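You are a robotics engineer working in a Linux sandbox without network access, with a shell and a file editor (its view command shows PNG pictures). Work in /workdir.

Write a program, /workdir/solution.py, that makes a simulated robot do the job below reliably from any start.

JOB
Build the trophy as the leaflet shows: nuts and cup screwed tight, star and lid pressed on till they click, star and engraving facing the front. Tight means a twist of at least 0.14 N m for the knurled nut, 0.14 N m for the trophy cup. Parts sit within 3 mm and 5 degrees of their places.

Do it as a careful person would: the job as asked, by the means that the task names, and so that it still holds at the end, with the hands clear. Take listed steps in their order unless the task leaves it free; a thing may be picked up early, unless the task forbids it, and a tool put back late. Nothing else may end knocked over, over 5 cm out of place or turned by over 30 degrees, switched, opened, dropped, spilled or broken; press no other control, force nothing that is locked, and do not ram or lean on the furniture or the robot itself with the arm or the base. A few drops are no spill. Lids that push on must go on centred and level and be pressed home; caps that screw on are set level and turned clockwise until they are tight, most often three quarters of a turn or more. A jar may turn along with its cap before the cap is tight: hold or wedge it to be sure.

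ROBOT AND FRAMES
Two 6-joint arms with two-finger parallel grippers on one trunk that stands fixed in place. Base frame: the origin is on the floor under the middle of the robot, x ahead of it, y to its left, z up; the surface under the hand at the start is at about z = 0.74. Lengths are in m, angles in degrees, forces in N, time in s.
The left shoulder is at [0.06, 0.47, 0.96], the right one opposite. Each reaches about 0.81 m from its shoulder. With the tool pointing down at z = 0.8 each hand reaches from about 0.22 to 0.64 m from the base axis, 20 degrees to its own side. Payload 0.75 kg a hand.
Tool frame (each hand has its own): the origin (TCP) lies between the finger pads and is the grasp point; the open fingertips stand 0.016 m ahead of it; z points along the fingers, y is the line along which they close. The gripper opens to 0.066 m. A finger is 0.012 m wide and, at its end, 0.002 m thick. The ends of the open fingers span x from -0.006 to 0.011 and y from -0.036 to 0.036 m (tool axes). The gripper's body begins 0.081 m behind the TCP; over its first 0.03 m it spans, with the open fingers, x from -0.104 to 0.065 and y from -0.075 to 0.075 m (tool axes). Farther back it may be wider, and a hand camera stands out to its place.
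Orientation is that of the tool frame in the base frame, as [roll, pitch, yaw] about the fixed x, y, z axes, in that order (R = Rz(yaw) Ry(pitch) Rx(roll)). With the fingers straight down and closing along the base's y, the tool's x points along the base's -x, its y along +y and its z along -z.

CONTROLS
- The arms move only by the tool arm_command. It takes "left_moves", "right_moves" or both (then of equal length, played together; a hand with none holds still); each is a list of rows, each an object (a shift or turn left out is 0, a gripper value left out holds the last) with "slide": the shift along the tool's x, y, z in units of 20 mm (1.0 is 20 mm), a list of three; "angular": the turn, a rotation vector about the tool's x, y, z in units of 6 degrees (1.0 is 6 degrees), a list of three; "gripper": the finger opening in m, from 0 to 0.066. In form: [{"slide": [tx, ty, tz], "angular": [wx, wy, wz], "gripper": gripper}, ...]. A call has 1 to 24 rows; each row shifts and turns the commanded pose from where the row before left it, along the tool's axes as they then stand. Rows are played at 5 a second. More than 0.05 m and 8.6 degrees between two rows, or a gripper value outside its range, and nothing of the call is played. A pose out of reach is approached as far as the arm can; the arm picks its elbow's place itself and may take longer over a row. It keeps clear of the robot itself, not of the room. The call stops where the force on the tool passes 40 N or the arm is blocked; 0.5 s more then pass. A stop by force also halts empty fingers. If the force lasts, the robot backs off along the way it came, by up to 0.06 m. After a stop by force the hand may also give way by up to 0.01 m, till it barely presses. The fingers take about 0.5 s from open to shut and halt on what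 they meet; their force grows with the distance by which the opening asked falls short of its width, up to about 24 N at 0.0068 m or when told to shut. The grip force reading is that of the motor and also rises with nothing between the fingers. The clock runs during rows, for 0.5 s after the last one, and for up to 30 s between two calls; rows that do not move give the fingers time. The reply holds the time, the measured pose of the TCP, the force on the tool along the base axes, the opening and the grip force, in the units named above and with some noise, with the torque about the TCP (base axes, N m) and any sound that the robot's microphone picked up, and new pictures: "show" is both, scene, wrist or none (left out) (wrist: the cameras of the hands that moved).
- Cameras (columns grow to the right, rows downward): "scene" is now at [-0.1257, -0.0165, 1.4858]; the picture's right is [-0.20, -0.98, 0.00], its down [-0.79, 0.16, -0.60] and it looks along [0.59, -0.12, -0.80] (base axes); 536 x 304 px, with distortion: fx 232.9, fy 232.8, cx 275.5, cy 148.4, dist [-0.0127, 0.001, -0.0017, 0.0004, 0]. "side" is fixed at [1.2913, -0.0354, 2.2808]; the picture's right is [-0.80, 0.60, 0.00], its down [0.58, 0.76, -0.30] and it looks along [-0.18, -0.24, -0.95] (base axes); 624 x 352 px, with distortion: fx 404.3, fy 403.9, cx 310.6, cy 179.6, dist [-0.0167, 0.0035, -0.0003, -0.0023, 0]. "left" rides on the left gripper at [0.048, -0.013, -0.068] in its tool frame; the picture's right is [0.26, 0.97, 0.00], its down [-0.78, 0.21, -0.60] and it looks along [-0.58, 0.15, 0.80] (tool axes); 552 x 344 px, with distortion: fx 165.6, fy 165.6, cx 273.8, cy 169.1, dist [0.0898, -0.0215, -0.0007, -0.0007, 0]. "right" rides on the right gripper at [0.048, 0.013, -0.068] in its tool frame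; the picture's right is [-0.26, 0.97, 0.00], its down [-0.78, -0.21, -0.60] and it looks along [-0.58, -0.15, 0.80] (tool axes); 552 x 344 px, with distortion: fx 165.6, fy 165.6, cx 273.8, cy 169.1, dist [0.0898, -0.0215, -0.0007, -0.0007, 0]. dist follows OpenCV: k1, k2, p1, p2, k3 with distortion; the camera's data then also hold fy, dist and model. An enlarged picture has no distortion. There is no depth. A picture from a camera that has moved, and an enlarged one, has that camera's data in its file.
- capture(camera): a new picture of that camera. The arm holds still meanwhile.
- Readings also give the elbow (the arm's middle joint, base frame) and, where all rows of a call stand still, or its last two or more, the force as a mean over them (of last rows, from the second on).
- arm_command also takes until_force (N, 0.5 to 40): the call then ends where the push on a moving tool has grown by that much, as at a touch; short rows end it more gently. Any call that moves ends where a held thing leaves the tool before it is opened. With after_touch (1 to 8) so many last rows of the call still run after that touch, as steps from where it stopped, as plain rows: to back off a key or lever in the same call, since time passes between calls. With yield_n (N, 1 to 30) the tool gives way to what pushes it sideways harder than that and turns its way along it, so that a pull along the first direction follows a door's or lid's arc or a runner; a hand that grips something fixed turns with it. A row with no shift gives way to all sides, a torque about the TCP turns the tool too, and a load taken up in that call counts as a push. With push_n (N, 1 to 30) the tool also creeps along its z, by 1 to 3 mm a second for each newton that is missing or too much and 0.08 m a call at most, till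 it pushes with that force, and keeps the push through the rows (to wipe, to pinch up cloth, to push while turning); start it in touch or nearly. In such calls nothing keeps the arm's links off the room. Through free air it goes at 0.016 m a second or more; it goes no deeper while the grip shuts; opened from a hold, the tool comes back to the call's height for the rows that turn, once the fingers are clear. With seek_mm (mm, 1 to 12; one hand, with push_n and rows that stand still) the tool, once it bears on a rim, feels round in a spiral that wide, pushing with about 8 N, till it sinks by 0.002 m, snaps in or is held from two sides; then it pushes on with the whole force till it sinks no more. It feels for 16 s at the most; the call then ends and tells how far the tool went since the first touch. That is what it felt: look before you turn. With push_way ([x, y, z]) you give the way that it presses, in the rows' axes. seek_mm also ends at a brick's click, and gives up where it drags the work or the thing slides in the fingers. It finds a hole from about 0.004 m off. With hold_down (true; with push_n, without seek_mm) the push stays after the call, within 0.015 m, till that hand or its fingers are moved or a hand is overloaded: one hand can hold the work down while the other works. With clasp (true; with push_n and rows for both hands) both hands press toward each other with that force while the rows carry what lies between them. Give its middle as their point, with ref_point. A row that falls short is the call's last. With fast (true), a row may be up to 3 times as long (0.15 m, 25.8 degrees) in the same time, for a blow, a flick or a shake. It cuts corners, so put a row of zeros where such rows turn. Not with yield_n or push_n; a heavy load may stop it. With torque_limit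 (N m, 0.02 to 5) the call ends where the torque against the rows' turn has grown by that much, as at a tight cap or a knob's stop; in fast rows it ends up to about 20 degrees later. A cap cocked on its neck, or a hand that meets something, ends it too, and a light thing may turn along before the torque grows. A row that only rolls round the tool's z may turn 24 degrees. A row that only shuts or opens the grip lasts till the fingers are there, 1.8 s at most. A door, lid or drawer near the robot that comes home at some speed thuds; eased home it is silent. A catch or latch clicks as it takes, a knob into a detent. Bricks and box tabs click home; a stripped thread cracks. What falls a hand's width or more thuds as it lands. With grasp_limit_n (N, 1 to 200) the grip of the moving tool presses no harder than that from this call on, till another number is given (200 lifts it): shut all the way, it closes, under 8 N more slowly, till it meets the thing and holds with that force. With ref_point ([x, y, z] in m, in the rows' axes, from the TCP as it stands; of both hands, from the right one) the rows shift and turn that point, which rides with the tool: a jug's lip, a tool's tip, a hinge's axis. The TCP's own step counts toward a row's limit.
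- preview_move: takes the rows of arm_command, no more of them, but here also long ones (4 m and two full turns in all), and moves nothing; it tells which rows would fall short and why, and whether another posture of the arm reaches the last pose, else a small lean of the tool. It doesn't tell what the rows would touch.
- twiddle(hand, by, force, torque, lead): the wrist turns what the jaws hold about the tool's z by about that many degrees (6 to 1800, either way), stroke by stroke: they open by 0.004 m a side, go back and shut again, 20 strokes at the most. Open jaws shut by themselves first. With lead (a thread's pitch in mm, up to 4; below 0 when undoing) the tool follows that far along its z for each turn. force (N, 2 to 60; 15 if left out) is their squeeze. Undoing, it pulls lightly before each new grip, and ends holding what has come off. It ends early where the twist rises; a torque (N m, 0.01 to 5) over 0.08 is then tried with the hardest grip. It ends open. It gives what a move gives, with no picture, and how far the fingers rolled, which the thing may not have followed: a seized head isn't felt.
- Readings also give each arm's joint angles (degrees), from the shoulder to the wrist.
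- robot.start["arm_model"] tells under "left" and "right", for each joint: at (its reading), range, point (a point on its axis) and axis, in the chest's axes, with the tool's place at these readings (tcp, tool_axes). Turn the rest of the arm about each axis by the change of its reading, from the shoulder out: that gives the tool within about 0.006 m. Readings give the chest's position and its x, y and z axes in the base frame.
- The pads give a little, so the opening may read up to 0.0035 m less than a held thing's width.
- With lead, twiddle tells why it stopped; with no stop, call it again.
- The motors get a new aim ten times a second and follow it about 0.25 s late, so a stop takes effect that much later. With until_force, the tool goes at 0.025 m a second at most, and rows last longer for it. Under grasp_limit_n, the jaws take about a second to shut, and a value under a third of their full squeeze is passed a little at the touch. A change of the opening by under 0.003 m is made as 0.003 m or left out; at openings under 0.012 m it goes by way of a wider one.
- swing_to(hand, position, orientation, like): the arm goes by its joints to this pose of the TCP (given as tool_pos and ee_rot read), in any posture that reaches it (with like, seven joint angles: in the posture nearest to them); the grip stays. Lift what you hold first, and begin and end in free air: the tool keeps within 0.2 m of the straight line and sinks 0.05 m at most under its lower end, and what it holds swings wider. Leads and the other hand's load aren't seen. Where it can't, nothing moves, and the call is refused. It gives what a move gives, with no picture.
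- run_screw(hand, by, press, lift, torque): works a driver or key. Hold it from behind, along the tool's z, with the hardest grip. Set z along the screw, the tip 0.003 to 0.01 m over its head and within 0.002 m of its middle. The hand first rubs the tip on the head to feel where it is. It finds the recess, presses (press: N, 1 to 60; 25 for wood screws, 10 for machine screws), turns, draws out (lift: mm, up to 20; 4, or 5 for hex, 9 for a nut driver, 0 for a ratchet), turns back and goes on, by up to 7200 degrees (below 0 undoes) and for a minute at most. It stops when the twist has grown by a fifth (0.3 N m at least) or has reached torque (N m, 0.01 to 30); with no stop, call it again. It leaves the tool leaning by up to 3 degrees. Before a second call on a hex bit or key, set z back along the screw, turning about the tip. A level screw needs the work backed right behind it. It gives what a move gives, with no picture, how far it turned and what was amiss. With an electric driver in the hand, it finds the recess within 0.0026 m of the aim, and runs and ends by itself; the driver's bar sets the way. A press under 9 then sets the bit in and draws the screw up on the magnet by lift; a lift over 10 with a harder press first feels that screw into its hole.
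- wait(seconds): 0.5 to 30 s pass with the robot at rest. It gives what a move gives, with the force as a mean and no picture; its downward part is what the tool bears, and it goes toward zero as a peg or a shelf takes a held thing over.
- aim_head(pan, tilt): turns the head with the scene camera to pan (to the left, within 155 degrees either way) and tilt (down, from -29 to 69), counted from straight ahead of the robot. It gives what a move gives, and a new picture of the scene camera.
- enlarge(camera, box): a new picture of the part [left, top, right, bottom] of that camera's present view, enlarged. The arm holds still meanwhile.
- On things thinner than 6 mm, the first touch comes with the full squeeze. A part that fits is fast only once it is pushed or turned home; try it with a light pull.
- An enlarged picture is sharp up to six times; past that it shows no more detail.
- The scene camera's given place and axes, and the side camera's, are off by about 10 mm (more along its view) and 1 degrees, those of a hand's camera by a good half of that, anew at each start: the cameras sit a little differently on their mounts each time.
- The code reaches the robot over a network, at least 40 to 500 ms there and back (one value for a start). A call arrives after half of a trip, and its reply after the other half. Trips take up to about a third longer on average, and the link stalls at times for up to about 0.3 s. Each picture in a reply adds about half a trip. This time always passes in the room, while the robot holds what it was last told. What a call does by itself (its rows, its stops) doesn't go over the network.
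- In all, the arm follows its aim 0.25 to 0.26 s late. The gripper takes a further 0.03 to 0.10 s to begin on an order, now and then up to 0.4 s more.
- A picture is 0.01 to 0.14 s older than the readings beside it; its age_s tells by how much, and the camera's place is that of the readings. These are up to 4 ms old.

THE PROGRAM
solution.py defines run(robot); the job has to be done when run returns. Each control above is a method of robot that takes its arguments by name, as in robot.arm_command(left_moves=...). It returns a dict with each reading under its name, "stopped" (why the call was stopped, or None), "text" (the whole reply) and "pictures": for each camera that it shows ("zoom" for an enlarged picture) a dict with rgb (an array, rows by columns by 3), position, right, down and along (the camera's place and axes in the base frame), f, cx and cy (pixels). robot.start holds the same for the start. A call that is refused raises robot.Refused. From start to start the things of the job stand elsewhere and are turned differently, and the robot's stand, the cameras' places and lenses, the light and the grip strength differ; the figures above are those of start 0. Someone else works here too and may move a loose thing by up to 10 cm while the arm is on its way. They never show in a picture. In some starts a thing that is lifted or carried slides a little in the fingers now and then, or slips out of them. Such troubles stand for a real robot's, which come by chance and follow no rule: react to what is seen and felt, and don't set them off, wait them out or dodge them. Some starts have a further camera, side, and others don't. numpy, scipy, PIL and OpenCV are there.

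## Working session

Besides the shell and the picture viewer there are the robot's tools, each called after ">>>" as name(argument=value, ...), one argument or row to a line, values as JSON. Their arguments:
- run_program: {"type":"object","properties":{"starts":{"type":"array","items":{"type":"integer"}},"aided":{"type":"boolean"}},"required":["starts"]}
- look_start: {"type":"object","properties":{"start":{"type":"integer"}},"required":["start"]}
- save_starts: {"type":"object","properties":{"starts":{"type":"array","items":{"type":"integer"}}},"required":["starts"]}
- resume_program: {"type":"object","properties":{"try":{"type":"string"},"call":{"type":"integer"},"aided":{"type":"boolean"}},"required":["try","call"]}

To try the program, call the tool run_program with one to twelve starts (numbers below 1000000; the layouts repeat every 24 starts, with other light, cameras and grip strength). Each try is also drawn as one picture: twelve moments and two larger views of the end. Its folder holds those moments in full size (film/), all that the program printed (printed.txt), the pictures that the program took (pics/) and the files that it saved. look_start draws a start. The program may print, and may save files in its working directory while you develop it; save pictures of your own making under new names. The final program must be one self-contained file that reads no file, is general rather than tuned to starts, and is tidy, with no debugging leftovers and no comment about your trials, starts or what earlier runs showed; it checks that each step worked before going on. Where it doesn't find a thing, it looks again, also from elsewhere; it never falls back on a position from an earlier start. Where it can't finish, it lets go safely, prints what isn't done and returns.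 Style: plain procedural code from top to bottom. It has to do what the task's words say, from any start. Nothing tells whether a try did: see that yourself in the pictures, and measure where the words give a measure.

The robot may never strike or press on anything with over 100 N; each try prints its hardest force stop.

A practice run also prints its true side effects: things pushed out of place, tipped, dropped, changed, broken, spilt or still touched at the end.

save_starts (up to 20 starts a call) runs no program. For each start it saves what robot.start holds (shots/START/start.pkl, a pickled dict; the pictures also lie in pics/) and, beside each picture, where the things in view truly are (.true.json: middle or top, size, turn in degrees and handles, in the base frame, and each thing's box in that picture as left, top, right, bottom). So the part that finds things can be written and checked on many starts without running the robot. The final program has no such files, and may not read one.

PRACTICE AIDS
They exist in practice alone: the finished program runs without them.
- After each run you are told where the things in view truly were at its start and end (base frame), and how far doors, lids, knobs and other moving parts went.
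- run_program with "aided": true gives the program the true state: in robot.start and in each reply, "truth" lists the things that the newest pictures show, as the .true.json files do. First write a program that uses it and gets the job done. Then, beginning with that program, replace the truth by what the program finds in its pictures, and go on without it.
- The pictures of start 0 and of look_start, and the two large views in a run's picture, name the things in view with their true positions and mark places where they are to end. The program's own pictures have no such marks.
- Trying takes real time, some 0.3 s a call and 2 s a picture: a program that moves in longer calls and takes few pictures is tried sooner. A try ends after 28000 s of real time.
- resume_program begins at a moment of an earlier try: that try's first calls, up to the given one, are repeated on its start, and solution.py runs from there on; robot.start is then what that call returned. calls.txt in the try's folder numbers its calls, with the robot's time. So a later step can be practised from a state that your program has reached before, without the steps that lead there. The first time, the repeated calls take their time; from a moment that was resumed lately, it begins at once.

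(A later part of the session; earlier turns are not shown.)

```bash
cd /workdir; wc -l src/*.py; cat src/a_head.py src/b_geom.py src/c_models.py
```

```text
   23 src/a_head.py
  219 src/b_geom.py
   89 src/c_models.py
  269 src/d_vision.py
  172 src/e_find.py
  104 src/f_arm.py
  155 src/g_motion.py
  278 src/h_plan.py
  162 src/i_look.py
  214 src/j_hands.py
   88 src/k_job.py
 1773 total
"""Builds the trophy with two soft arms, steered by the head camera and the hand cameras.

The mat's printed grid is the ruler of the job: every picture is registered against it, which gives the true pose
of the camera and so of the hand. Parts are found and measured by fitting their outlines to the edges in pictures.
Poses are 4 x 4 matrices in the mat's frame: its origin is the middle of the mat's top, x points away from the robot.
"""
from itertools import product

import cv2
import numpy as np
from scipy.spatial import ConvexHull
from scipy.spatial.distance import cdist
from scipy.spatial.transform import Rotation

MM = 0.001
DEG = np.pi / 180
UP = np.array([0.0, 0.0, 1.0])
TABLE_HEIGHT = 0.740
TABLE_Z = -0.012
MAT_HALF = np.array([0.265, 0.430])
GRID = 0.050


# ---------------------------------------------------------------- poses

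def unit(v):
    v = np.asarray(v, float)
    return v / np.maximum(np.linalg.norm(v, axis=-1, keepdims=True), 1e-12)


def turn(rotvec):
    return Rotation.from_rotvec(np.array(rotvec, float)).as_matrix()


def rotvec(R):
    return Rotation.from_matrix(np.array(R, float)).as_rotvec()


def spin(axis, angles):
    c, s, R = np.cos(angles), np.sin(angles), np.zeros(np.shape(angles) + (3, 3))
    i, j = (axis + 1) % 3, (axis + 2) % 3
    R[..., axis, axis], R[..., i, i], R[..., j, j], R[..., i, j], R[..., j, i] = 1, c, c, -s, s
    return R


def pose(position=(0, 0, 0), R=np.eye(3)):
    T = np.eye(4)
    T[:3, :3], T[:3, 3] = R, position
    return T


def inverse(T):
    return pose(-T[:3, :3].T @ T[:3, 3], T[:3, :3].T)


def apply(T, points):
    return np.asarray(points, float) @ T[:3, :3].T + T[:3, 3]


def shifted(T, shift):
    return pose(T[:3, 3] + shift, T[:3, :3])


def nudged(T, step, pivot):
    """T turned about the pivot by step[3:] and shifted by step[:3], both in world axes."""
    R = turn(step[3:])
    return pose(R @ (T[:3, 3] - pivot) + pivot + step[:3], R @ T[:3, :3])


def difference(A, B):
    """The shift and the turn, in world axes, that take pose B to pose A."""
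    return np.r_[A[:3, 3] - B[:3, 3], rotvec(A[:3, :3] @ B[:3, :3].T)]


def between(A, B, share):
    return nudged(A, share * difference(B, A), A[:3, 3])


def least_turn(a, b):
    """The smallest rotation that takes direction a to direction b."""
    axis = np.cross(a, b)
    angle = np.arctan2(np.linalg.norm(axis), np.dot(a, b))
    if np.linalg.norm(axis) < 1e-9:
        axis = np.cross(a, [0.6, 0.8, 0.1])
    return turn(unit(axis) * angle)


def tilt_of(T):
    return np.arccos(np.clip(T[2, 2], -1, 1))


def spread(shift, angle):
    """Covariance of a pose from its standard deviations (numbers, or one for each world axis)."""
    return np.diag(np.r_[np.ones(3) * shift, np.ones(3) * angle] ** 2)


# ---------------------------------------------------------------- solids
# A solid is a set of convex pieces (what it hides and what it can hit), samples of its edges (what pictures show
# of it) and points on its skin. An edge sample holds a point, a tangent, the normals of the two faces that meet
# there, and 1 where the edge is sharp. Sizes are given in millimetres.

def convex_piece(points):
    hull = ConvexHull(points)
    planes = hull.equations[np.unique(hull.equations.round(5), axis=0, return_index=True)[1]]
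    corners = points[hull.vertices]
    middle = (corners.min(0) + corners.max(0)) / 2
    return {'planes': planes, 'corners': corners, 'middle': middle,
            'radius': np.linalg.norm(corners - middle, axis=1).max()}


def along(a, b, step):
    count = max(1, int(round(np.linalg.norm(b - a) / step)))
    return a + (b - a) * ((np.arange(count) + 0.5) / count)[:, None]


def edge_rows(points, tangent, normal_a, normal_b, sharp):
    columns = [np.broadcast_to(c, points.shape) for c in (points, unit(tangent), normal_a, normal_b)]
    return np.hstack(columns + [np.full((len(points), 1), float(sharp))])


def lathe(profile, bores=(), at=(0, 0, 0), sides=72):
    """A turned solid from its (radius, height) outline, bottom to top; bores are circles on its end faces."""
    profile = np.array(profile, float) * MM
    outline = np.vstack([[0, profile[0, 1]], profile, [0, profile[-1, 1]]])
    slopes = unit(np.diff(outline, axis=0))
    normals = np.c_[slopes[:, 1], -slopes[:, 0]]
    angles = np.arange(sides) * 2 * np.pi / sides

    def ring(rz, a):
        return np.c_[rz[0] * np.cos(a), rz[0] * np.sin(a), np.full(len(a), rz[1])]

    edges, pieces, skin = [], [], []
    for k, corner in enumerate(profile):
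        some = angles[::1 if corner[0] > 8 * MM else 3]
        if np.linalg.det(normals[k:k + 2]) > 0:
            edges.append(edge_rows(ring(corner, some), ring((1, 0), some + np.pi / 2), ring(normals[k], some),
                                   ring(normals[k + 1], some), normals[k] @ normals[k + 1] < np.cos(45 * DEG)))
    for radius, height in np.array(bores, float).reshape(-1, 2) * MM:
        face = UP if height > profile[0, 1] else -UP
        edges.append(edge_rows(ring((radius, height), angles[::3]), ring((1, 0), angles[::3] + np.pi / 2),
                               face, face, True))
    for k in range(len(outline) - 1):
        low, high = outline[k], outline[k + 1]
        for rz in np.vstack([low, along(low, high, 5 * MM)]):
            skin.append(ring(rz, np.linspace(0, 2 * np.pi, int(2 * np.pi * rz[0] / (5 * MM)) + 2)[1:]))
        if high[1] - low[1] > 0.1 * MM:
            pieces.append(convex_piece(np.vstack([ring(low, angles[::3]), ring(high, angles[::3])])))
            for rz in along(low, high, 1.8 * MM):
                edges.append(edge_rows(ring(rz, angles), ring(high - low, angles),
                                       ring(normals[k], angles - np.pi / sides),
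                                       ring(normals[k], angles + np.pi / sides), False))
    return placed({'pieces': pieces, 'edges': np.vstack(edges), 'skin': np.vstack(skin)}, pose(np.array(at) * MM))


def prism(outline, low, high, step=2.5):
    """A prism along z over a counter-clockwise outline that is star-shaped about its middle."""
    outline, low, high, step = np.array(outline, float) * MM, low * MM, high * MM, step * MM
    middle = outline.mean(0)
    sides = unit(np.roll(outline, -1, 0) - outline)
    normals = np.c_[sides[:, 1], -sides[:, 0], np.zeros(len(sides))]
    convex = [np.cross(normals[k - 1], normals[k])[2] > 0 for k in range(len(outline))]

    def column(points):
        return np.array([[x, y, z] for x, y in points for z in (low, high)])

    edges, pieces, skin = [], [], [column(outline)]
    for k, corner in enumerate(outline):
        following = outline[(k + 1) % len(outline)]
        for z, face in ((low, -UP), (high, UP)):
            edges.append(edge_rows(along(np.r_[corner, z], np.r_[following, z], step), np.r_[sides[k], 0],
                                   face, normals[k], True))
        if convex[k]:
            edges.append(edge_rows(along(np.r_[corner, low], np.r_[corner, high], step), UP,
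                                   normals[k - 1], normals[k], True))
            pieces.append(convex_piece(column([middle, outline[k - 1], corner, following])))
        for rim in np.vstack([corner, along(corner, following, 2.5 * step)]):
            skin.append(along(np.r_[rim, low], np.r_[rim, high], 2.5 * step))
            skin.append(column(np.vstack([rim, along(rim, middle, 3 * step)])))
    if all(convex):
        pieces = [convex_piece(column(outline))]
    return {'pieces': pieces, 'edges': np.vstack(edges), 'skin': np.vstack(skin)}


def block(xs, ys, zs, step=2.5):
    return prism([(xs[0], ys[0]), (xs[1], ys[0]), (xs[1], ys[1]), (xs[0], ys[1])], zs[0], zs[1], step)


def placed(solid, T):
    R = T[:3, :3]
    edges = solid['edges'].copy()
    edges[:, :3] = apply(T, edges[:, :3])
    edges[:, 3:12] = (edges[:, 3:12].reshape(-1, 3) @ R.T).reshape(-1, 9)
    return {'pieces': [convex_piece(apply(T, p['corners'])) for p in solid['pieces']], 'edges': edges,
            'skin': apply(T, solid['skin'])}


def joined(*solids):
    whole = {'pieces': [p for s in solids for p in s['pieces']],
             'edges': np.vstack([s['edges'] for s in solids]), 'skin': np.vstack([s['skin'] for s in solids])}
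    corners = np.vstack([p['corners'] for p in whole['pieces']])
    whole['corners'] = corners[ConvexHull(corners).vertices]
    whole['middle'] = (corners.min(0) + corners.max(0)) / 2
    whole['radius'] = np.linalg.norm(corners - whole['middle'], axis=1).max()
    return whole


def hidden(points, eye, bodies, slack=0.4 * MM):
    """Which points lie behind one of the bodies, (solid, pose) pairs, as seen from the eye."""
    covered = np.zeros(len(points), bool)
    for solid, T in bodies:
        back = inverse(T)
        start = apply(back, eye)
        rays = apply(back, points) - start
        lengths = np.linalg.norm(rays, axis=1)
        rays = rays / lengths[:, None]
        for piece in solid['pieces']:
            to_middle = piece['middle'] - start
            reach = rays @ to_middle
            close = np.flatnonzero((to_middle @ to_middle - reach ** 2 < (piece['radius'] - min(slack, 0)) ** 2)
                                   & (lengths > reach - piece['radius']) & ~covered)
            if len(close):
                outside = piece['planes'][:, :3] @ start + piece['planes'][:, 3] + slack
                rate = rays[close] @ piece['planes'][:, :3].T
                crossing = -outside / np.where(np.abs(rate) < 1e-9, 1e-9, rate)
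                enter = np.where(rate <= -1e-9, crossing, 0).max(1).clip(0)
                leave = np.where(rate > -1e-9, crossing, np.inf).min(1)
                covered[close] = enter < np.minimum(leave, lengths[close])
    return covered


def depth_outside(solid, points):
    """About how far each point, given in the solid's frame, lies outside the solid (negative inside)."""
    gaps = np.full(len(points), 1.0)
    for piece in solid['pieces']:
        rough = np.linalg.norm(points - piece['middle'], axis=1) - piece['radius']
        close = rough < 30 * MM
        rough[close] = np.maximum(rough[close], (points[close] @ piece['planes'][:, :3].T
                                                 + piece['planes'][:, 3]).max(1, initial=-1))
        gaps = np.minimum(gaps, rough)
    return gaps


# ---------------------------------------------------------------- the parts and the hand

def star_solid():
    radii = np.tile([20.3, 9.2], 5)
    angles = np.pi / 2 + np.arange(10) * np.pi / 5
    flat = prism(np.c_[radii * np.cos(angles), 40 + radii * np.sin(angles)], -3.3, 3.3, 1.5)
    facing_x = pose(R=np.array([[0, 0, 1], [1, 0, 0], [0, 1, 0]]))
    return joined(lathe([(12.8, 0), (12.8, 11), (2.6, 16), (2.6, 32)], [(4.2, 0)]), placed(flat, facing_x))


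def rod(x, y, low, high):
    return lathe([(2.5, low), (2.5, high)], at=(x, y, 0), sides=24)


SOLIDS = {
    'base': joined(block((-55, 55), (-85, 85), (3, 30)), block((-44.8, -33.2), (-45.6, 45.6), (30, 38)),
                   rod(14, -56, 30, 137.5), rod(14, 56, 30, 137.5), rod(14, 0, 30, 38)),
    'deck': joined(block((-26, 26), (-78, 78), (0, 14)), rod(0, 0, 14, 78)),
    'plate': joined(block((-2, 2), (-40, 40), (0, 32), 2.0)),
    'star': star_solid(),
    'foot': joined(lathe([(23, 0), (23, 7.5), (18.3, 12)], [(3.4, 12), (5.1, 0)])),
    'tall column': joined(lathe([(16.6, 0), (16.6, 70)], [(5, 0), (5, 70)])),
    'short column': joined(lathe([(12.8, 0), (12.8, 32)], [(5, 0), (5, 32)])),
    'nut': joined(lathe([(12.1, 0), (12.1, 13)], [(4.1, 0), (4.1, 13)])),
    'riser': joined(lathe([(18, 0), (18, 7.8), (14.2, 14)], [(3.4, 14), (5.1, 0)])),
    'collar': joined(lathe([(19, 0), (19, 8)], [(5.1, 0), (5.1, 8)])),
    'cup': joined(lathe([(16.8, 0), (7.6, 15), (7.6, 21), (17.3, 25.4), (22.8, 32.6), (27, 46.3), (27, 66)],
                        [(23.4, 66), (4.1, 0)])),
    'lid': joined(lathe([(21.2, 0), (21.2, 5.7), (28, 5.7), (28, 8.6), (15.7, 15.9), (3.9, 18), (3.9, 21.2),
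                         (7.9, 24.7), (7.9, 33.6), (4, 39)])),
}
ROUND = {'foot', 'tall column', 'short column', 'nut', 'riser', 'collar', 'cup', 'lid'}
REVERSIBLE = {'tall column', 'short column', 'nut', 'collar'}
DECK_REST = 0.008
BASE_TOP = 0.030
PLATE_HOLDER = joined(block((-8, 8), (-24, 24), (0, 7)))


def hull_solid(*clouds):
    pieces = [convex_piece(np.array(c, float) * MM) for c in clouds]
    return joined({'pieces': pieces, 'edges': np.zeros((0, 13)), 'skin': np.vstack([p['corners'] for p in pieces])})


def slab(section, half):
    return [(x, y, z) for x, z in section for y in (-half, half)]


def finger_solid(side):
    """One finger in the tool's frame, with the inner face of its tip on the plane y = 0."""
    rings = [[(x, side * y, z) for x in (x0, x1) for y in (y0, y1)] for z, x0, x1, y0, y1 in FINGER_SECTIONS]
    return hull_solid(rings[0] + rings[1], rings[1] + rings[2] + rings[3] + rings[4])


def hand_body(side):
    """Rail, drive, wrist, the housing on the back and the hand camera, which sits off to one side."""
    camera = [(x, side * 14 + y, z) for x, z in ((39, -80), (52, -66), (65, -80), (52, -94)) for y in (-14, 14)]
    return hull_solid(slab([(-23, -75), (21, -75), (21, -106), (-23, -106)], 76),
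                      slab([(-39, -83), (31, -98), (31, -106), (28, -200), (-28, -200), (-39, -132)], 30),
                      slab([(-114, -115), (-103, -91), (-60, -109), (-38, -110), (-38, -132), (-73, -135)], 25),
                      camera, slab([(20, -80), (45, -78), (45, -90), (20, -92)], 20))


FINGER_SECTIONS = ((16, -1.9, 7.6, 0, 2.6), (-36, -20.5, 18.2, 5.2, 24.8), (-50, -27, 27, 5.2, 28),
                   (-59, -27, 27, 5.5, 28), (-76, -19, 19, 5.5, 28))
FINGERS = {side: finger_solid(side) for side in (1, -1)}
SIDE = {'left': 1, 'right': -1}
HAND_BODY = {hand: hand_body(-side) for hand, side in SIDE.items()}
FOREARM = hull_solid(slab([(-30, 25), (30, 25), (32, -280), (-32, -280)], 36))
OPEN = 0.066


def fingers_at(tool, opening):
    return [(FINGERS[side], tool @ pose([0, side * opening / 2, 0])) for side in (1, -1)]


def finger_rows(opening, eye):
    """The straight edges of the fingertips that show well from the eye, in the tool's frame."""
    rows = []
    for side in (1, -1):
        tip, root = ((np.array([[x0, y0, z], [x1, y0, z], [x1, y1, z]]) * MM + [0, opening / 2, 0]) * [1, side, 1]
                     for z, x0, x1, y0, y1 in FINGER_SECTIONS[:2])
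        root = tip + 0.68 * (root - tip)
        lines = [(tip[1], root[1]), (tip[2], root[2])]
        if side * np.cross(tip[1] - tip[0], root[0] - tip[0]) @ (eye - tip[0]) < 0:
            lines = [(tip[0], tip[1]), (tip[0], root[0]), (tip[2], root[2])]
        rows += [np.r_[p, unit(b - a), 0] for a, b in lines for p in along(a, b, 1.2 * MM)[1:-1]]
    return np.array(rows)
```

```bash
cd /workdir; cat src/d_vision.py src/e_find.py
```

```text
# ---------------------------------------------------------------- pictures

def make_view(picture):
    """A picture without distortion, with its camera's pose and the layers that the fits work on."""
    rgb = np.ascontiguousarray(picture['rgb'])
    f, centre = picture['f'], np.array([picture['cx'], picture['cy']])
    if picture.get('dist') is not None:
        given = np.array([[f, 0, centre[0]], [0, picture.get('fy', f), centre[1]], [0, 0, 1]])
        wanted = np.array([[f, 0, centre[0]], [0, f, centre[1]], [0, 0, 1]])
        maps = cv2.initUndistortRectifyMap(given, np.array(picture['dist'], float), None, wanted,
                                           rgb.shape[1::-1], cv2.CV_32FC1)
        rgb = cv2.remap(rgb, *maps, cv2.INTER_LINEAR, borderMode=cv2.BORDER_REPLICATE)
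    axes = turn(rotvec(np.array([picture['right'], picture['down'], picture['along']]).T))
    logs = np.log(cv2.GaussianBlur(rgb.astype(np.float32), (0, 0), 0.6) + 14)
    colour = np.dstack([0.7 * logs.mean(2), logs[..., 0] - logs[..., 1], logs[..., 1] - logs[..., 2]])
    smooth = cv2.GaussianBlur(colour, (0, 0), 1.5)
    red = ((smooth[..., 1] > 0.3) & (smooth[..., 2] < 0.42 * smooth[..., 1]) & (smooth[..., 2] > -0.2))
    inner = cv2.erode(red.astype(np.uint8), np.ones((7, 7), np.uint8))
    lines = cv2.GaussianBlur(logs[..., 1], (0, 0), 0.6) - cv2.GaussianBlur(logs[..., 1], (0, 0), 3.0)
    return {'T': pose(picture['position'], axes), 'f': f, 'centre': centre, 'size': np.array(rgb.shape[1::-1]),
            'rgb': rgb, 'colour': colour, 'red': red, 'lines': lines.clip(-0.05, 0.05) * inner, 'screens': []}


def project(view, points):
    local = (np.asarray(points) - view['T'][:3, 3]) @ view['T'][:3, :3]
    return view['centre'] + view['f'] * local[..., :2] / np.maximum(local[..., 2:], 1e-3)


def on_plane(view, pixels, z):
    """Where the rays through the pixels meet the level plane at height z."""
    pixels = np.asarray(pixels, float)
    rays = np.concatenate([(pixels - view['centre']) / view['f'], np.ones_like(pixels[..., :1])], -1)
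    rays = rays @ view['T'][:3, :3].T
    return view['T'][:3, 3] + rays * (z - view['T'][2, 3]) / np.minimum(rays[..., 2:], -1e-3)


def inside(view, pixels, border=2):
    return np.all((pixels >= border) & (pixels <= view['size'] - 1 - border), axis=-1)


def sample(layer, pixels):
    flat = pixels.reshape(-1, 2).astype(np.float32).clip(-9999, 9999)
    padded = np.zeros((-(-len(flat) // 1024) * 1024 or 1024, 2), np.float32)
    padded[:len(flat)] = flat
    values = cv2.remap(layer, padded.reshape(-1, 1024, 2), None, cv2.INTER_LINEAR, borderMode=cv2.BORDER_REPLICATE)
    return values.reshape((-1,) + layer.shape[2:])[:len(flat)].reshape(pixels.shape[:-1] + layer.shape[2:])


def visible_edges(view, solid, T, others=()):
    """The solid's outline and sharp edges in this view, as rows of point, tangent and kind, in its own frame.

    The kind is 1 on the outline, whose tangents run so that the solid lies to their right, and 0 inside it."""
    edges, eye = solid['edges'], apply(inverse(T), view['T'][:3, 3])
    sight = eye - edges[:, :3]
    front_a, front_b = (edges[:, 6:9] * sight).sum(1) > 0, (edges[:, 9:12] * sight).sum(1) > 0
    outline = front_a != front_b
    chosen = outline | (front_a & (edges[:, 12] > 0))
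    edges, sight, outline = edges[chosen], sight[chosen], outline[chosen]
    outward = np.sign((np.cross(sight, edges[:, 3:6]) * (edges[:, 6:9] + edges[:, 9:12])).sum(1) + 1e-12)
    rows = np.c_[edges[:, :3], edges[:, 3:6] * outward[:, None], outline]
    rows = rows[inside(view, project(view, apply(T, rows[:, :3])))]
    points = apply(T, rows[:, :3])
    keep = ~hidden(points, view['T'][:3, 3], [(solid, T)] + list(others))
    keep &= ~hidden(points, view['T'][:3, 3], view['screens'], -1.0 * MM)
    return rows[keep]


def edge_frames(view, rows, T):
    """Pixels and unit normals of edge rows; on an outline the normals point outward."""
    pixels = project(view, apply(T, rows[:, :3]))
    tangents = unit(project(view, apply(T, rows[:, :3] + rows[:, 3:6] * 0.2 * MM)) - pixels)
    return pixels, np.c_[tangents[:, 1], -tangents[:, 0]]


def profiles(view, rows, T, reach):
    """How strongly the picture shows each row's edge (or grid line, kind 2) at offsets along its normal."""
    pixels, normals = edge_frames(view, rows, T)
    offsets = np.arange(-reach - 1, reach + 1.01, 0.5)
    across = normals[:, None, None] * offsets[None, None, :, None]
    strength = np.zeros((len(rows), len(offsets)))
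    line = rows[:, 6] == 2
    if line.any():
        span = rows[line, None, :3] + rows[line, None, 3:6] * np.linspace(-11, 11, 14)[:, None] * MM
        strength[line] = sample(view['lines'], project(view, apply(T, span))[:, :, None] + across[line]).mean(1) / 0.012
    if not line.all():
        tangents = np.c_[-normals[:, 1], normals[:, 0]]
        span = pixels[:, None] + tangents[:, None] * np.array([-1.6, 0, 1.6])[:, None]
        colours = sample(view['colour'], span[~line, :, None] + across[~line]).mean(1)
        strength[~line, 1:-1] = np.linalg.norm(colours[:, 2:] - colours[:, :-2], axis=2) / 0.07
    return pixels, normals, offsets, strength


def find_edges(view, rows, T, reach, count=3):
    """For each row the strongest edges near it: their places along the normal and weights from 0 to 1."""
    pixels, normals, offsets, s = profiles(view, rows, T, reach)
    left, middle, right = s[:, 1:-3], s[:, 2:-2], s[:, 3:-1]
    peaks = np.where((middle > left) & (middle >= right) & (middle > 0.3), middle, 0)
    best = np.argsort(-peaks, axis=1)[:, :count]
    left, middle, right, peaks = (np.take_along_axis(a, best, 1) for a in (left, middle, right, peaks))
    places = offsets[2:-2][best] + 0.25 * (right - left) / np.maximum(2 * middle - left - right, 1e-6) * (peaks > 0)
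    weights = np.minimum(peaks, 1) ** 2 * np.minimum(1, 2.5 * peaks / np.maximum(peaks[:, :1], 1e-6))
    return normals, places + (pixels * normals).sum(1)[:, None], weights


def fit_pose(views, rows_of, start, covariance, pivot=None, reaches=(8, 4, 2), guess=None, worth=np.inf):
    """Moves a body until its edges, rows_of(view, pose), lie on those of the views.

    The covariance, about the pivot, holds it near the start; a view counts for so many edges as it is worth. Gives
    the pose, its covariance, the share of the edges that are confirmed, their number, and how unlikely the move was."""
    pivot = start[:3, 3] if pivot is None else pivot
    own_pivot, prior = apply(inverse(start), pivot), np.linalg.inv(covariance)
    T = start if guess is None else guess
    for reach in reaches:
        found = [(v, rows) + find_edges(v, rows, T, reach) for v in views for rows in [rows_of(v, T)] if len(rows)]
        for scale in np.geomspace(max(reach / 2, 0.8), max(reach / 6, 0.6), 4):
            centre = apply(T, own_pivot)
            away = np.r_[centre - pivot, rotvec(T[:3, :3] @ start[:3, :3].T)]
            normal, pull, confirmed, total = prior.copy(), -prior @ away, 0.0, 0
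            for view, rows, normals, places, weights in found:
                points = apply(T, rows[:, :3])
                pixels = project(view, points)
                misses = places - (pixels * normals).sum(1)[:, None]
                liking = weights / (1 + (misses / scale) ** 2) ** 2
                pick = liking.argmax(1)[:, None]
                miss, weight = np.take_along_axis(misses, pick, 1)[:, 0], liking.max(1)
                depth = (points - view['T'][:3, 3]) @ view['T'][:3, 2]
                slope = np.c_[normals * view['f'], -((pixels - view['centre']) * normals).sum(1)] / depth[:, None]
                slope = slope @ view['T'][:3, :3].T
                jacobian = np.c_[slope, np.cross(points - centre, slope)]
                weight = weight * np.where(rows[:, 6] == 2, 2.0, 0.5) / scale ** 2 * min(1, worth / len(rows))
                normal += jacobian.T @ (jacobian * weight[:, None])
                pull += jacobian.T @ (miss * weight)
                confirmed += (weights * np.exp(-0.5 * (misses / 1.3) ** 2)).max(1).sum()
                total += len(rows)
            T = nudged(T, np.linalg.solve(normal, pull), centre)
    return {'T': T, 'covariance': np.linalg.inv(normal), 'share': confirmed / max(total, 1), 'count': total,
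            'surprise': away @ prior @ away}


def search_pose(views, rows_of, start, covariance, pivot=None, tries=1500, keep=5):
    """Like fit_pose, from the most promising of many poses drawn from the covariance."""
    pivot = start[:3, 3] if pivot is None else pivot
    draws = np.random.default_rng(0).standard_normal((tries, 6)) * np.linspace(0, 1, tries)[:, None] ** 0.3 * 1.3
    steps = draws @ np.linalg.cholesky(covariance).T
    turns = turn(steps[:, 3:])
    scores, reach = np.zeros(tries), 4
    for view in views:
        rows = rows_of(view, start)
        rows = rows[::len(rows) // 250 + 1]
        if len(rows):
            points = np.einsum('kij,nj->kni', turns, apply(start, rows[:, :3]) - pivot) + pivot + steps[:, None, :3]
            pixels, normals = edge_frames(view, rows, start)
            moves = ((project(view, points) - pixels) * normals).sum(2)
            widest = int(np.clip(np.percentile(np.abs(moves), 95), 4, 90))
            blur = np.clip(widest / 10, 1, 4)
            reach = max(reach, int(2.5 * blur))
            strength = cv2.dilate(profiles(view, rows, start, widest)[3].clip(0, 1.5) ** 2, np.ones((1, 3)))
            strength = cv2.GaussianBlur(strength, (2 * int(6 * blur) + 1, 1), 2 * blur)
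            columns = np.round(2 * (moves + widest + 1)).astype(int).clip(0, strength.shape[1] - 1)
            scores += strength[np.arange(len(rows)), columns].sum(1)
    fits, tried = [], []
    for k in np.r_[0, np.argsort(-scores)[:60]]:
        if len(fits) <= keep and all(np.linalg.norm(draws[k] - draws[j]) > 0.8 for j in tried):
            tried.append(k)
            guess = nudged(start, steps[k], pivot)
            fits.append(fit_pose(views, rows_of, start, covariance, pivot, (reach, reach // 2 + 1, 3), guess))
    most = max(fit['count'] for fit in fits)
    best = max(fits, key=lambda fit: fit['share'] * (fit['count'] / max(most, 1)) ** 0.5 - 0.003 * fit['surprise'])
    return fit_pose(views, rows_of, start, covariance, pivot, (3, 2), best['T'])


def mat_rows():
    """The mat's grid lines, in pieces of 25 mm, and the rim of its top, about the middle of the top."""
    rows = []
    for axis in (0, 1):
        run, side = np.eye(3)[axis], np.eye(3)[1 - axis]
        length, width = np.floor(MAT_HALF / GRID)[[axis, 1 - axis]] * GRID
        for offset in np.arange(-width, width + MM, GRID):
            rows += [np.r_[p, run, 2] for p in along(side * offset - run * length, side * offset + run * length, 0.025)]
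        for sign in (-1, 1):
            middle = side * sign * MAT_HALF[1 - axis]
            rows += [np.r_[p, run, 0] for p in along(middle - run * MAT_HALF[axis], middle + run * MAT_HALF[axis], 0.008)]
    return np.array(rows)


MAT_ROWS = mat_rows()


def body_rows(view, bodies, shown):
    """The visible edges of the shown bodies, in world axes."""
    rows = [np.zeros((0, 7))]
    for solid, T in shown:
        own = visible_edges(view, solid, T, [body for body in bodies if body[1] is not T])
        rows.append(np.c_[apply(T, own[:, :3]), own[:, 3:6] @ T[:3, :3].T, own[:, 6]])
    return np.vstack(rows)


def landmarks(view, bodies, steady):
    """Rows, in world axes, of the mat and of the steady bodies, as far as none of the bodies hides them."""
    eye = view['T'][:3, 3]
    sight = MAT_ROWS[:, :3] - eye
    rows = MAT_ROWS[inside(view, project(view, MAT_ROWS[:, :3]), 4) & (sight @ view['T'][:3, 2] > 0.02)
                    & (unit(sight)[:, 2] < -0.2)
                    & ((np.linalg.norm(sight, axis=1) < view['f'] / 600) | (MAT_ROWS[:, 6] < 2))]
    return np.vstack([rows[~hidden(rows[:, :3], eye, bodies + view['screens'], -2 * MM)], body_rows(view, bodies, steady)])


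def corrected(view, correction):
    return dict(view, T=correction @ view['T'], screens=[(s, correction @ T) for s, T in view['screens']])


def register(views, bodies, steady, covariance, pivot, tries):
    """Finds the correction that the camera's pose needs for the mat and the steady bodies to lie where they are seen."""
    def rows_of(seen, world):
        return landmarks(corrected(seen, inverse(world)), bodies, steady)

    fit = search_pose(views, rows_of, np.eye(4), covariance, pivot, tries, 1 + tries // 500)
    return dict(fit, correction=inverse(fit['T']))


def fit_solid(views, solid, T, covariance, others=(), tries=0, guess=None):
    """Fits a solid to the views; the covariance is about the solid's middle.

    With tries it is a search. With a guess, an earlier fit, it keeps only what the views tell beyond the model's flaws."""
    def rows_of(seen, at):
        return visible_edges(seen, solid, at, others)

    middle = apply(T, solid['middle'])
    if tries:
        return search_pose(views, rows_of, T, covariance, middle, tries, 1 + tries // 500)
    if guess is not None:
        return fit_pose(views, rows_of, T, covariance, middle, (4, 3, 2), guess, 12)
    return fit_pose(views, rows_of, T, covariance, middle, (5, 3, 2))


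def silhouette(view, bodies):
    mask = np.zeros(view['size'][::-1], np.uint8)
    for solid, T in bodies:
        for piece in solid['pieces']:
            corners = cv2.convexHull((16 * project(view, apply(T, piece['corners'])).clip(-9999, 9999)).astype(np.int32))
            cv2.fillConvexPoly(mask, corners, 1, cv2.LINE_8, 4)
    return mask


def window(view, low, high):
    """The part of a view between two pixel corners, for drawing silhouettes, and its slices."""
    low, high = np.clip(low, 0, view['size']).astype(int), np.clip(high, 0, view['size']).astype(int)
    return dict(view, centre=view['centre'] - low, size=high - low), np.s_[low[1]:high[1], low[0]:high[0]]


def stitched(pictures):
    """One picture from enlargements that were all taken from one place."""
    def lens(p):
        return np.array([[p['f'], 0, p['cx']], [0, p['f'], p['cy']], [0, 0, 1]]) @ [p['right'], p['down'], p['along']]

    first = pictures[0]
    maps = [lens(first) @ np.linalg.inv(lens(p)) for p in pictures]
    height, width = first['rgb'].shape[:2]
    frame = np.array([[[0, 0], [width, 0], [width, height], [0, height]]], float)
    corners = np.vstack([cv2.perspectiveTransform(frame, H)[0] for H in maps])
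    low, size = corners.min(0), np.ptp(corners, axis=0).astype(int)
    fade = np.outer(*[np.minimum(np.arange(n), np.arange(n)[::-1]).clip(0, 30) for n in (height, width)])
    total = sum(cv2.warpPerspective(np.dstack([p['rgb'] * fade[..., None], fade]).astype(np.float32),
                                    np.array([[1, 0, -low[0]], [0, 1, -low[1]], [0, 0, 1]]) @ H, tuple(size.tolist()))
                for p, H in zip(pictures, maps))
    rgb = (total[..., :3] / np.maximum(total[..., 3:], 1e-3)).clip(0, 255).astype(np.uint8)
    return dict(first, rgb=rgb, cx=first['cx'] - low[0], cy=first['cy'] - low[1])


# ---------------------------------------------------------------- finding the parts

COLOURS = {'base': 'grey', 'deck': 'grey', 'collar': 'grey', 'tall column': 'blue', 'short column': 'blue'}
# The ways in which a part can rest, as tilt and roll in degrees; the rare ones only come about by a fall.
USUAL_RESTS = {'star': [(100, 0), (0, 0)], 'cup': [(0, 0), (78, 0)], 'tall column': [(0, 0), (90, 0)],
               'short column': [(0, 0), (90, 0)]}
RARE_RESTS = {'star': [(80, 90)], 'cup': [(180, 0)], 'lid': [(128, 0)], 'nut': [(90, 0)], 'foot': [(180, 0)],
              'riser': [(180, 0), (90, 0)], 'collar': [(90, 0)], 'plate': [(90, 0)]}
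MAT = joined(block(MAT_HALF[0] * np.array([-1000, 1000]), MAT_HALF[1] * np.array([-1000, 1000]), (-40, 0), 50))


def colour_classes(view):
    """Sorts the pixels by their hue beside the mat's: ground (mat or wood), gold, blue, grey and glare."""
    pixels = np.dstack(np.meshgrid(np.arange(view['size'][0]), np.arange(view['size'][1])))
    spots = on_plane(view, pixels, 0)[..., :2]
    on_mat = np.all(np.abs(spots) < MAT_HALF - 3 * MM, axis=2)
    colour = cv2.GaussianBlur(view['colour'], (0, 0), 0.7)
    reference = np.median(colour[view['red']], axis=0) if view['red'].sum() > 500 else np.array([3.2, 0.55, 0.06])
    light, redness, yellowness = np.moveaxis(colour - reference, 2, 0)
    wood = ~on_mat & (np.abs(redness + yellowness) < 0.17) & (yellowness > 0) & (yellowness < 0.45)
    red = (redness > -0.27) & (np.abs(yellowness) < 0.2)
    pale = (redness <= -0.27) & (np.abs(yellowness) < 0.25) & ~wood
    table = np.all((spots > [-0.55, -0.62]) & (spots < [0.3, 0.62]), axis=2) & view['rgb'].any(2)
    return {'ground': wood | red, 'gold': table & (yellowness >= 0.2) & ~(wood | pale), 'grey': table & pale,
            'blue': table & (yellowness < -0.25), 'glare': pale & (light > 0.45)}


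def rests(name, spot):
    """Orientations in which the part may lie near the spot: (rotation, leans on the mat's rim, is rare)."""
    flat = []
    for rare, table in enumerate((USUAL_RESTS.get(name, [(0, 0)]), RARE_RESTS.get(name, []))):
        for tilt, roll in table:
            alike = tilt in (0, 180) and name in ROUND
            half = tilt == 0 or name in REVERSIBLE
            yaws = [0] if alike else np.arange(0, 180 if half else 360, 12)
            flat += [(spin(2, yaw * DEG) @ spin(1, tilt * DEG) @ spin(2, roll * DEG), False, rare) for yaw in yaws]
    over = np.abs(spot[:2]) - MAT_HALF
    if abs(over.max()) > SOLIDS[name]['radius'] + 20 * MM or name in ('base', 'deck', 'plate'):
        return flat
    hinge = np.cross(UP, np.eye(3)[over.argmax()] * np.sign(spot[over.argmax()]))
    return flat + [(turn(hinge * lean * DEG) @ R, True, rare) for R, _, rare in flat for lean in (14, 28, 40)
                   if not rare and (lean < 30 or R[2, 2] > 0.9)]


def on_sight_line(view, pixel, solid, R, level):
    """The pose that puts the solid's middle at the pixel and its lowest point at the level."""
    offsets = (solid['corners'] - solid['middle']) @ R.T
    return pose(on_plane(view, pixel, level - offsets[:, 2].min()) - R @ solid['middle'], R)


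def rested(view, pixel, name, R, leaning):
    """Where on the pixel's line of sight the part can rest in this orientation, or None."""
    solid = SOLIDS[name]
    T = on_sight_line(view, pixel, solid, R, DECK_REST if name == 'deck' else 0)
    if not leaning and np.all(np.abs(apply(T, solid['middle'])[:2]) < MAT_HALF + 3 * MM):
        return T
    T = on_sight_line(view, pixel, solid, R, TABLE_Z)
    gap = depth_outside(MAT, apply(T, solid['skin'])).min()
    return T if gap > -4 * MM and (gap < 3 * MM or not leaning) else None


def evidence_for(view, evidence, solid, T):
    """The area, in square millimetres, over which the evidence speaks for the solid, and its share of the outline."""
    pixels = project(view, apply(T, solid['corners']))
    part, slices = window(view, pixels.min(0) - 1, pixels.max(0) + 2)
    if part['size'].min() < 3:
        return 0.0, 0.0
    values = evidence[slices][silhouette(part, [(solid, T)]) > 0]
    pixel_size = (apply(T, solid['middle']) - view['T'][:3, 3]) @ view['T'][:3, 2] / view['f'] / MM
    return values.sum() * pixel_size ** 2, values.sum() / max(np.count_nonzero(values), 0.3 * len(values), 1)


def best_guess(view, evidence, box, name, others):
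    """The pose of the named part that explains a patch of colour best: its outline's fill first, then its edges."""
    solid, middle = SOLIDS[name], (box[0] + box[1]) / 2
    spot = on_plane(view, middle, 0.01)
    reach = 1.2 * solid['radius'] * view['f'] / max((spot - view['T'][:3, 3]) @ view['T'][:3, 2], 0.05)
    slices = window(view, box[0] - 1.5 * reach, box[1] + 1.5 * reach)[1]
    stamp_view = dict(view, centre=view['centre'] - middle + int(reach), size=np.array([2 * int(reach) + 1] * 2))
    near = np.pad(evidence[slices], int(reach))
    guesses = []
    for R, leaning, rare in rests(name, spot):
        stamp = silhouette(stamp_view, [(solid, on_sight_line(view, middle, solid, R, 0))])
        scores = cv2.matchTemplate(near, stamp.astype(np.float32), cv2.TM_CCORR)
        _, score, _, at = cv2.minMaxLoc(scores)
        T = rested(view, np.add(at, [slices[1].start, slices[0].start]), name, R, leaning)
        if T is not None and score > 0.12 * stamp.sum():
            guesses.append((score * (0.9 if rare else 1), T, leaning, rare))
    guesses.sort(key=lambda guess: -guess[0])
    upright = [guess for guess in guesses[5:] if tilt_of(guess[1]) < 0.1]
    best = {'score': 0.0}
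    for _, T, leaning, rare in guesses[:5] + upright[:1]:
        sway = (7 if leaning else 4 if tilt_of(T) > 0.1 else 0.7) * DEG
        fit = fit_solid([view], solid, T, spread([3 * MM, 3 * MM, 0.7 * MM], [sway, sway, 8 * DEG]), others)
        area, fill = evidence_for(view, evidence, solid, fit['T'])
        chance = (0.7 if tilt_of(T) > 1 and name != 'star' else 1) * (0.9 if rare or leaning else 1)
        score = max(area, 0) ** 0.5 * max(fill, 0) * fit['share'] ** 2 * chance
        if fill > 0.4 and fit['share'] > 0.4 and score > best['score']:
            best = {'score': score, 'name': name, 'T': fit['T'], 'share': fit['share'], 'fill': fill}
    return best


def find_parts(view, names, known):
    """Looks for the named parts among the patches of colour that the known bodies don't explain."""
    classes, names, bodies, found = colour_classes(view), list(names), list(known), []
    explained = cv2.dilate(silhouette(view, known + view['screens']), np.ones((3, 3))) > 0
    for group in (['base', 'deck'], ['tall column', 'short column'], ['collar'],
                  ['plate', 'cup', 'lid', 'foot', 'star', 'riser', 'nut']):
        own, guesses = classes[COLOURS.get(group[0], 'gold')], {}
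        while set(group) & set(names):
            evidence = np.select([explained, own, classes['ground'], classes['glare']], [0, 1, -1, 0.6], -0.3)
            patches = cv2.morphologyEx((own & ~explained).astype(np.uint8), cv2.MORPH_OPEN, np.ones((2, 2)))
            patches = cv2.morphologyEx(patches, cv2.MORPH_CLOSE, np.ones((5, 5)))
            options = []
            for left, top, width, height, area in cv2.connectedComponentsWithStats(patches)[2][1:]:
                box = np.array([[left, top], [left + width, top + height]])
                size = area ** 0.5 * np.linalg.norm(on_plane(view, box.mean(0), 0) - view['T'][:3, 3]) / view['f']
                for name in sorted(set(group) & set(names)):
                    if 0.25 * SOLIDS[name]['radius'] < size < 0.25:
                        key = (name, left, top, area)
                        if key not in guesses:
                            guesses[key] = best_guess(view, evidence.astype(np.float32), box, name, bodies)
                        options.append(guesses[key])
            options = [guess for guess in options if guess['score'] > 0]
            if not options:
                break
            best = max(options, key=lambda guess: guess['score'])
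            found.append(best)
            names.remove(best['name'])
            bodies.append((SOLIDS[best['name']], best['T']))
            explained |= cv2.dilate(silhouette(view, bodies[-1:]), np.ones((5, 5))) > 0
            middle = apply(best['T'], SOLIDS[best['name']]['middle'])
            guesses = {key: guess for key, guess in guesses.items() if 'T' not in guess
                       or np.linalg.norm(apply(guess['T'], SOLIDS[guess['name']]['middle']) - middle) > 0.1}
    return found


def find_mat(view):
    """The mat's rough pose in the base frame, from the largest red patch on the table; None if there is none."""
    pixels = np.argwhere(view['red'])[:, ::-1]
    spots = on_plane(view, pixels, TABLE_HEIGHT - TABLE_Z)
    mask = np.zeros(view['red'].shape, np.uint8)
    mask[tuple(pixels[(spots[:, 0] > 0.15) & (spots[:, 0] < 1.1) & (np.abs(spots[:, 1]) < 0.8)].T[::-1])] = 1
    count, labels, stats, _ = cv2.connectedComponentsWithStats(cv2.morphologyEx(mask, cv2.MORPH_OPEN, np.ones((3, 3))))
    if count < 2:
        return None
    spots = on_plane(view, np.argwhere(labels == 1 + stats[1:, 4].argmax())[:, ::-1], TABLE_HEIGHT - TABLE_Z)
    yaw = (cv2.minAreaRect(spots[:, :2].astype(np.float32))[2] + 45) % 90 - 45
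    low, high = np.percentile(spots @ spin(2, yaw * DEG), [0.3, 99.7], axis=0)
    if abs(high[1] - low[1] - 2 * MAT_HALF[1]) > 0.08:
        return None
    return pose(spin(2, yaw * DEG) @ [low[0] + MAT_HALF[0], (low[1] + high[1]) / 2, low[2]], spin(2, yaw * DEG))


def find_leaflet(view):
    """A block round the leaflet, which stands on the mat's far half and leans back; None if it isn't seen."""
    pixels = np.argwhere(colour_classes(view)['grey'])[:, ::-1]
    spots = on_plane(view, pixels, 0)
    mask = np.zeros(view['size'][::-1], np.uint8)
    mask[tuple(pixels[(spots[:, 0] > 0) & (np.abs(spots[:, 1]) < MAT_HALF[1] + 0.03)].T[::-1])] = 1
    count, labels, stats, _ = cv2.connectedComponentsWithStats(cv2.morphologyEx(mask, cv2.MORPH_OPEN, np.ones((7, 7))))
    if count < 2:
        return None
    spots = on_plane(view, np.argwhere(labels == 1 + stats[1:, 4].argmax())[:, ::-1], 0) / MM
    front = np.percentile(spots[:, 0], 1)
    sides = np.percentile(spots[spots[:, 0] < front + 30, 1], [0, 100])
    if sides[1] - sides[0] < 200:
        return None
    upright = prism([(front - 3, 0), (front + 180, 0), (front + 180, 280), (front + 70, 280)], -sides[1], -sides[0], 5)
    return joined(placed(upright, pose(R=spin(0, np.pi / 2))))
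```

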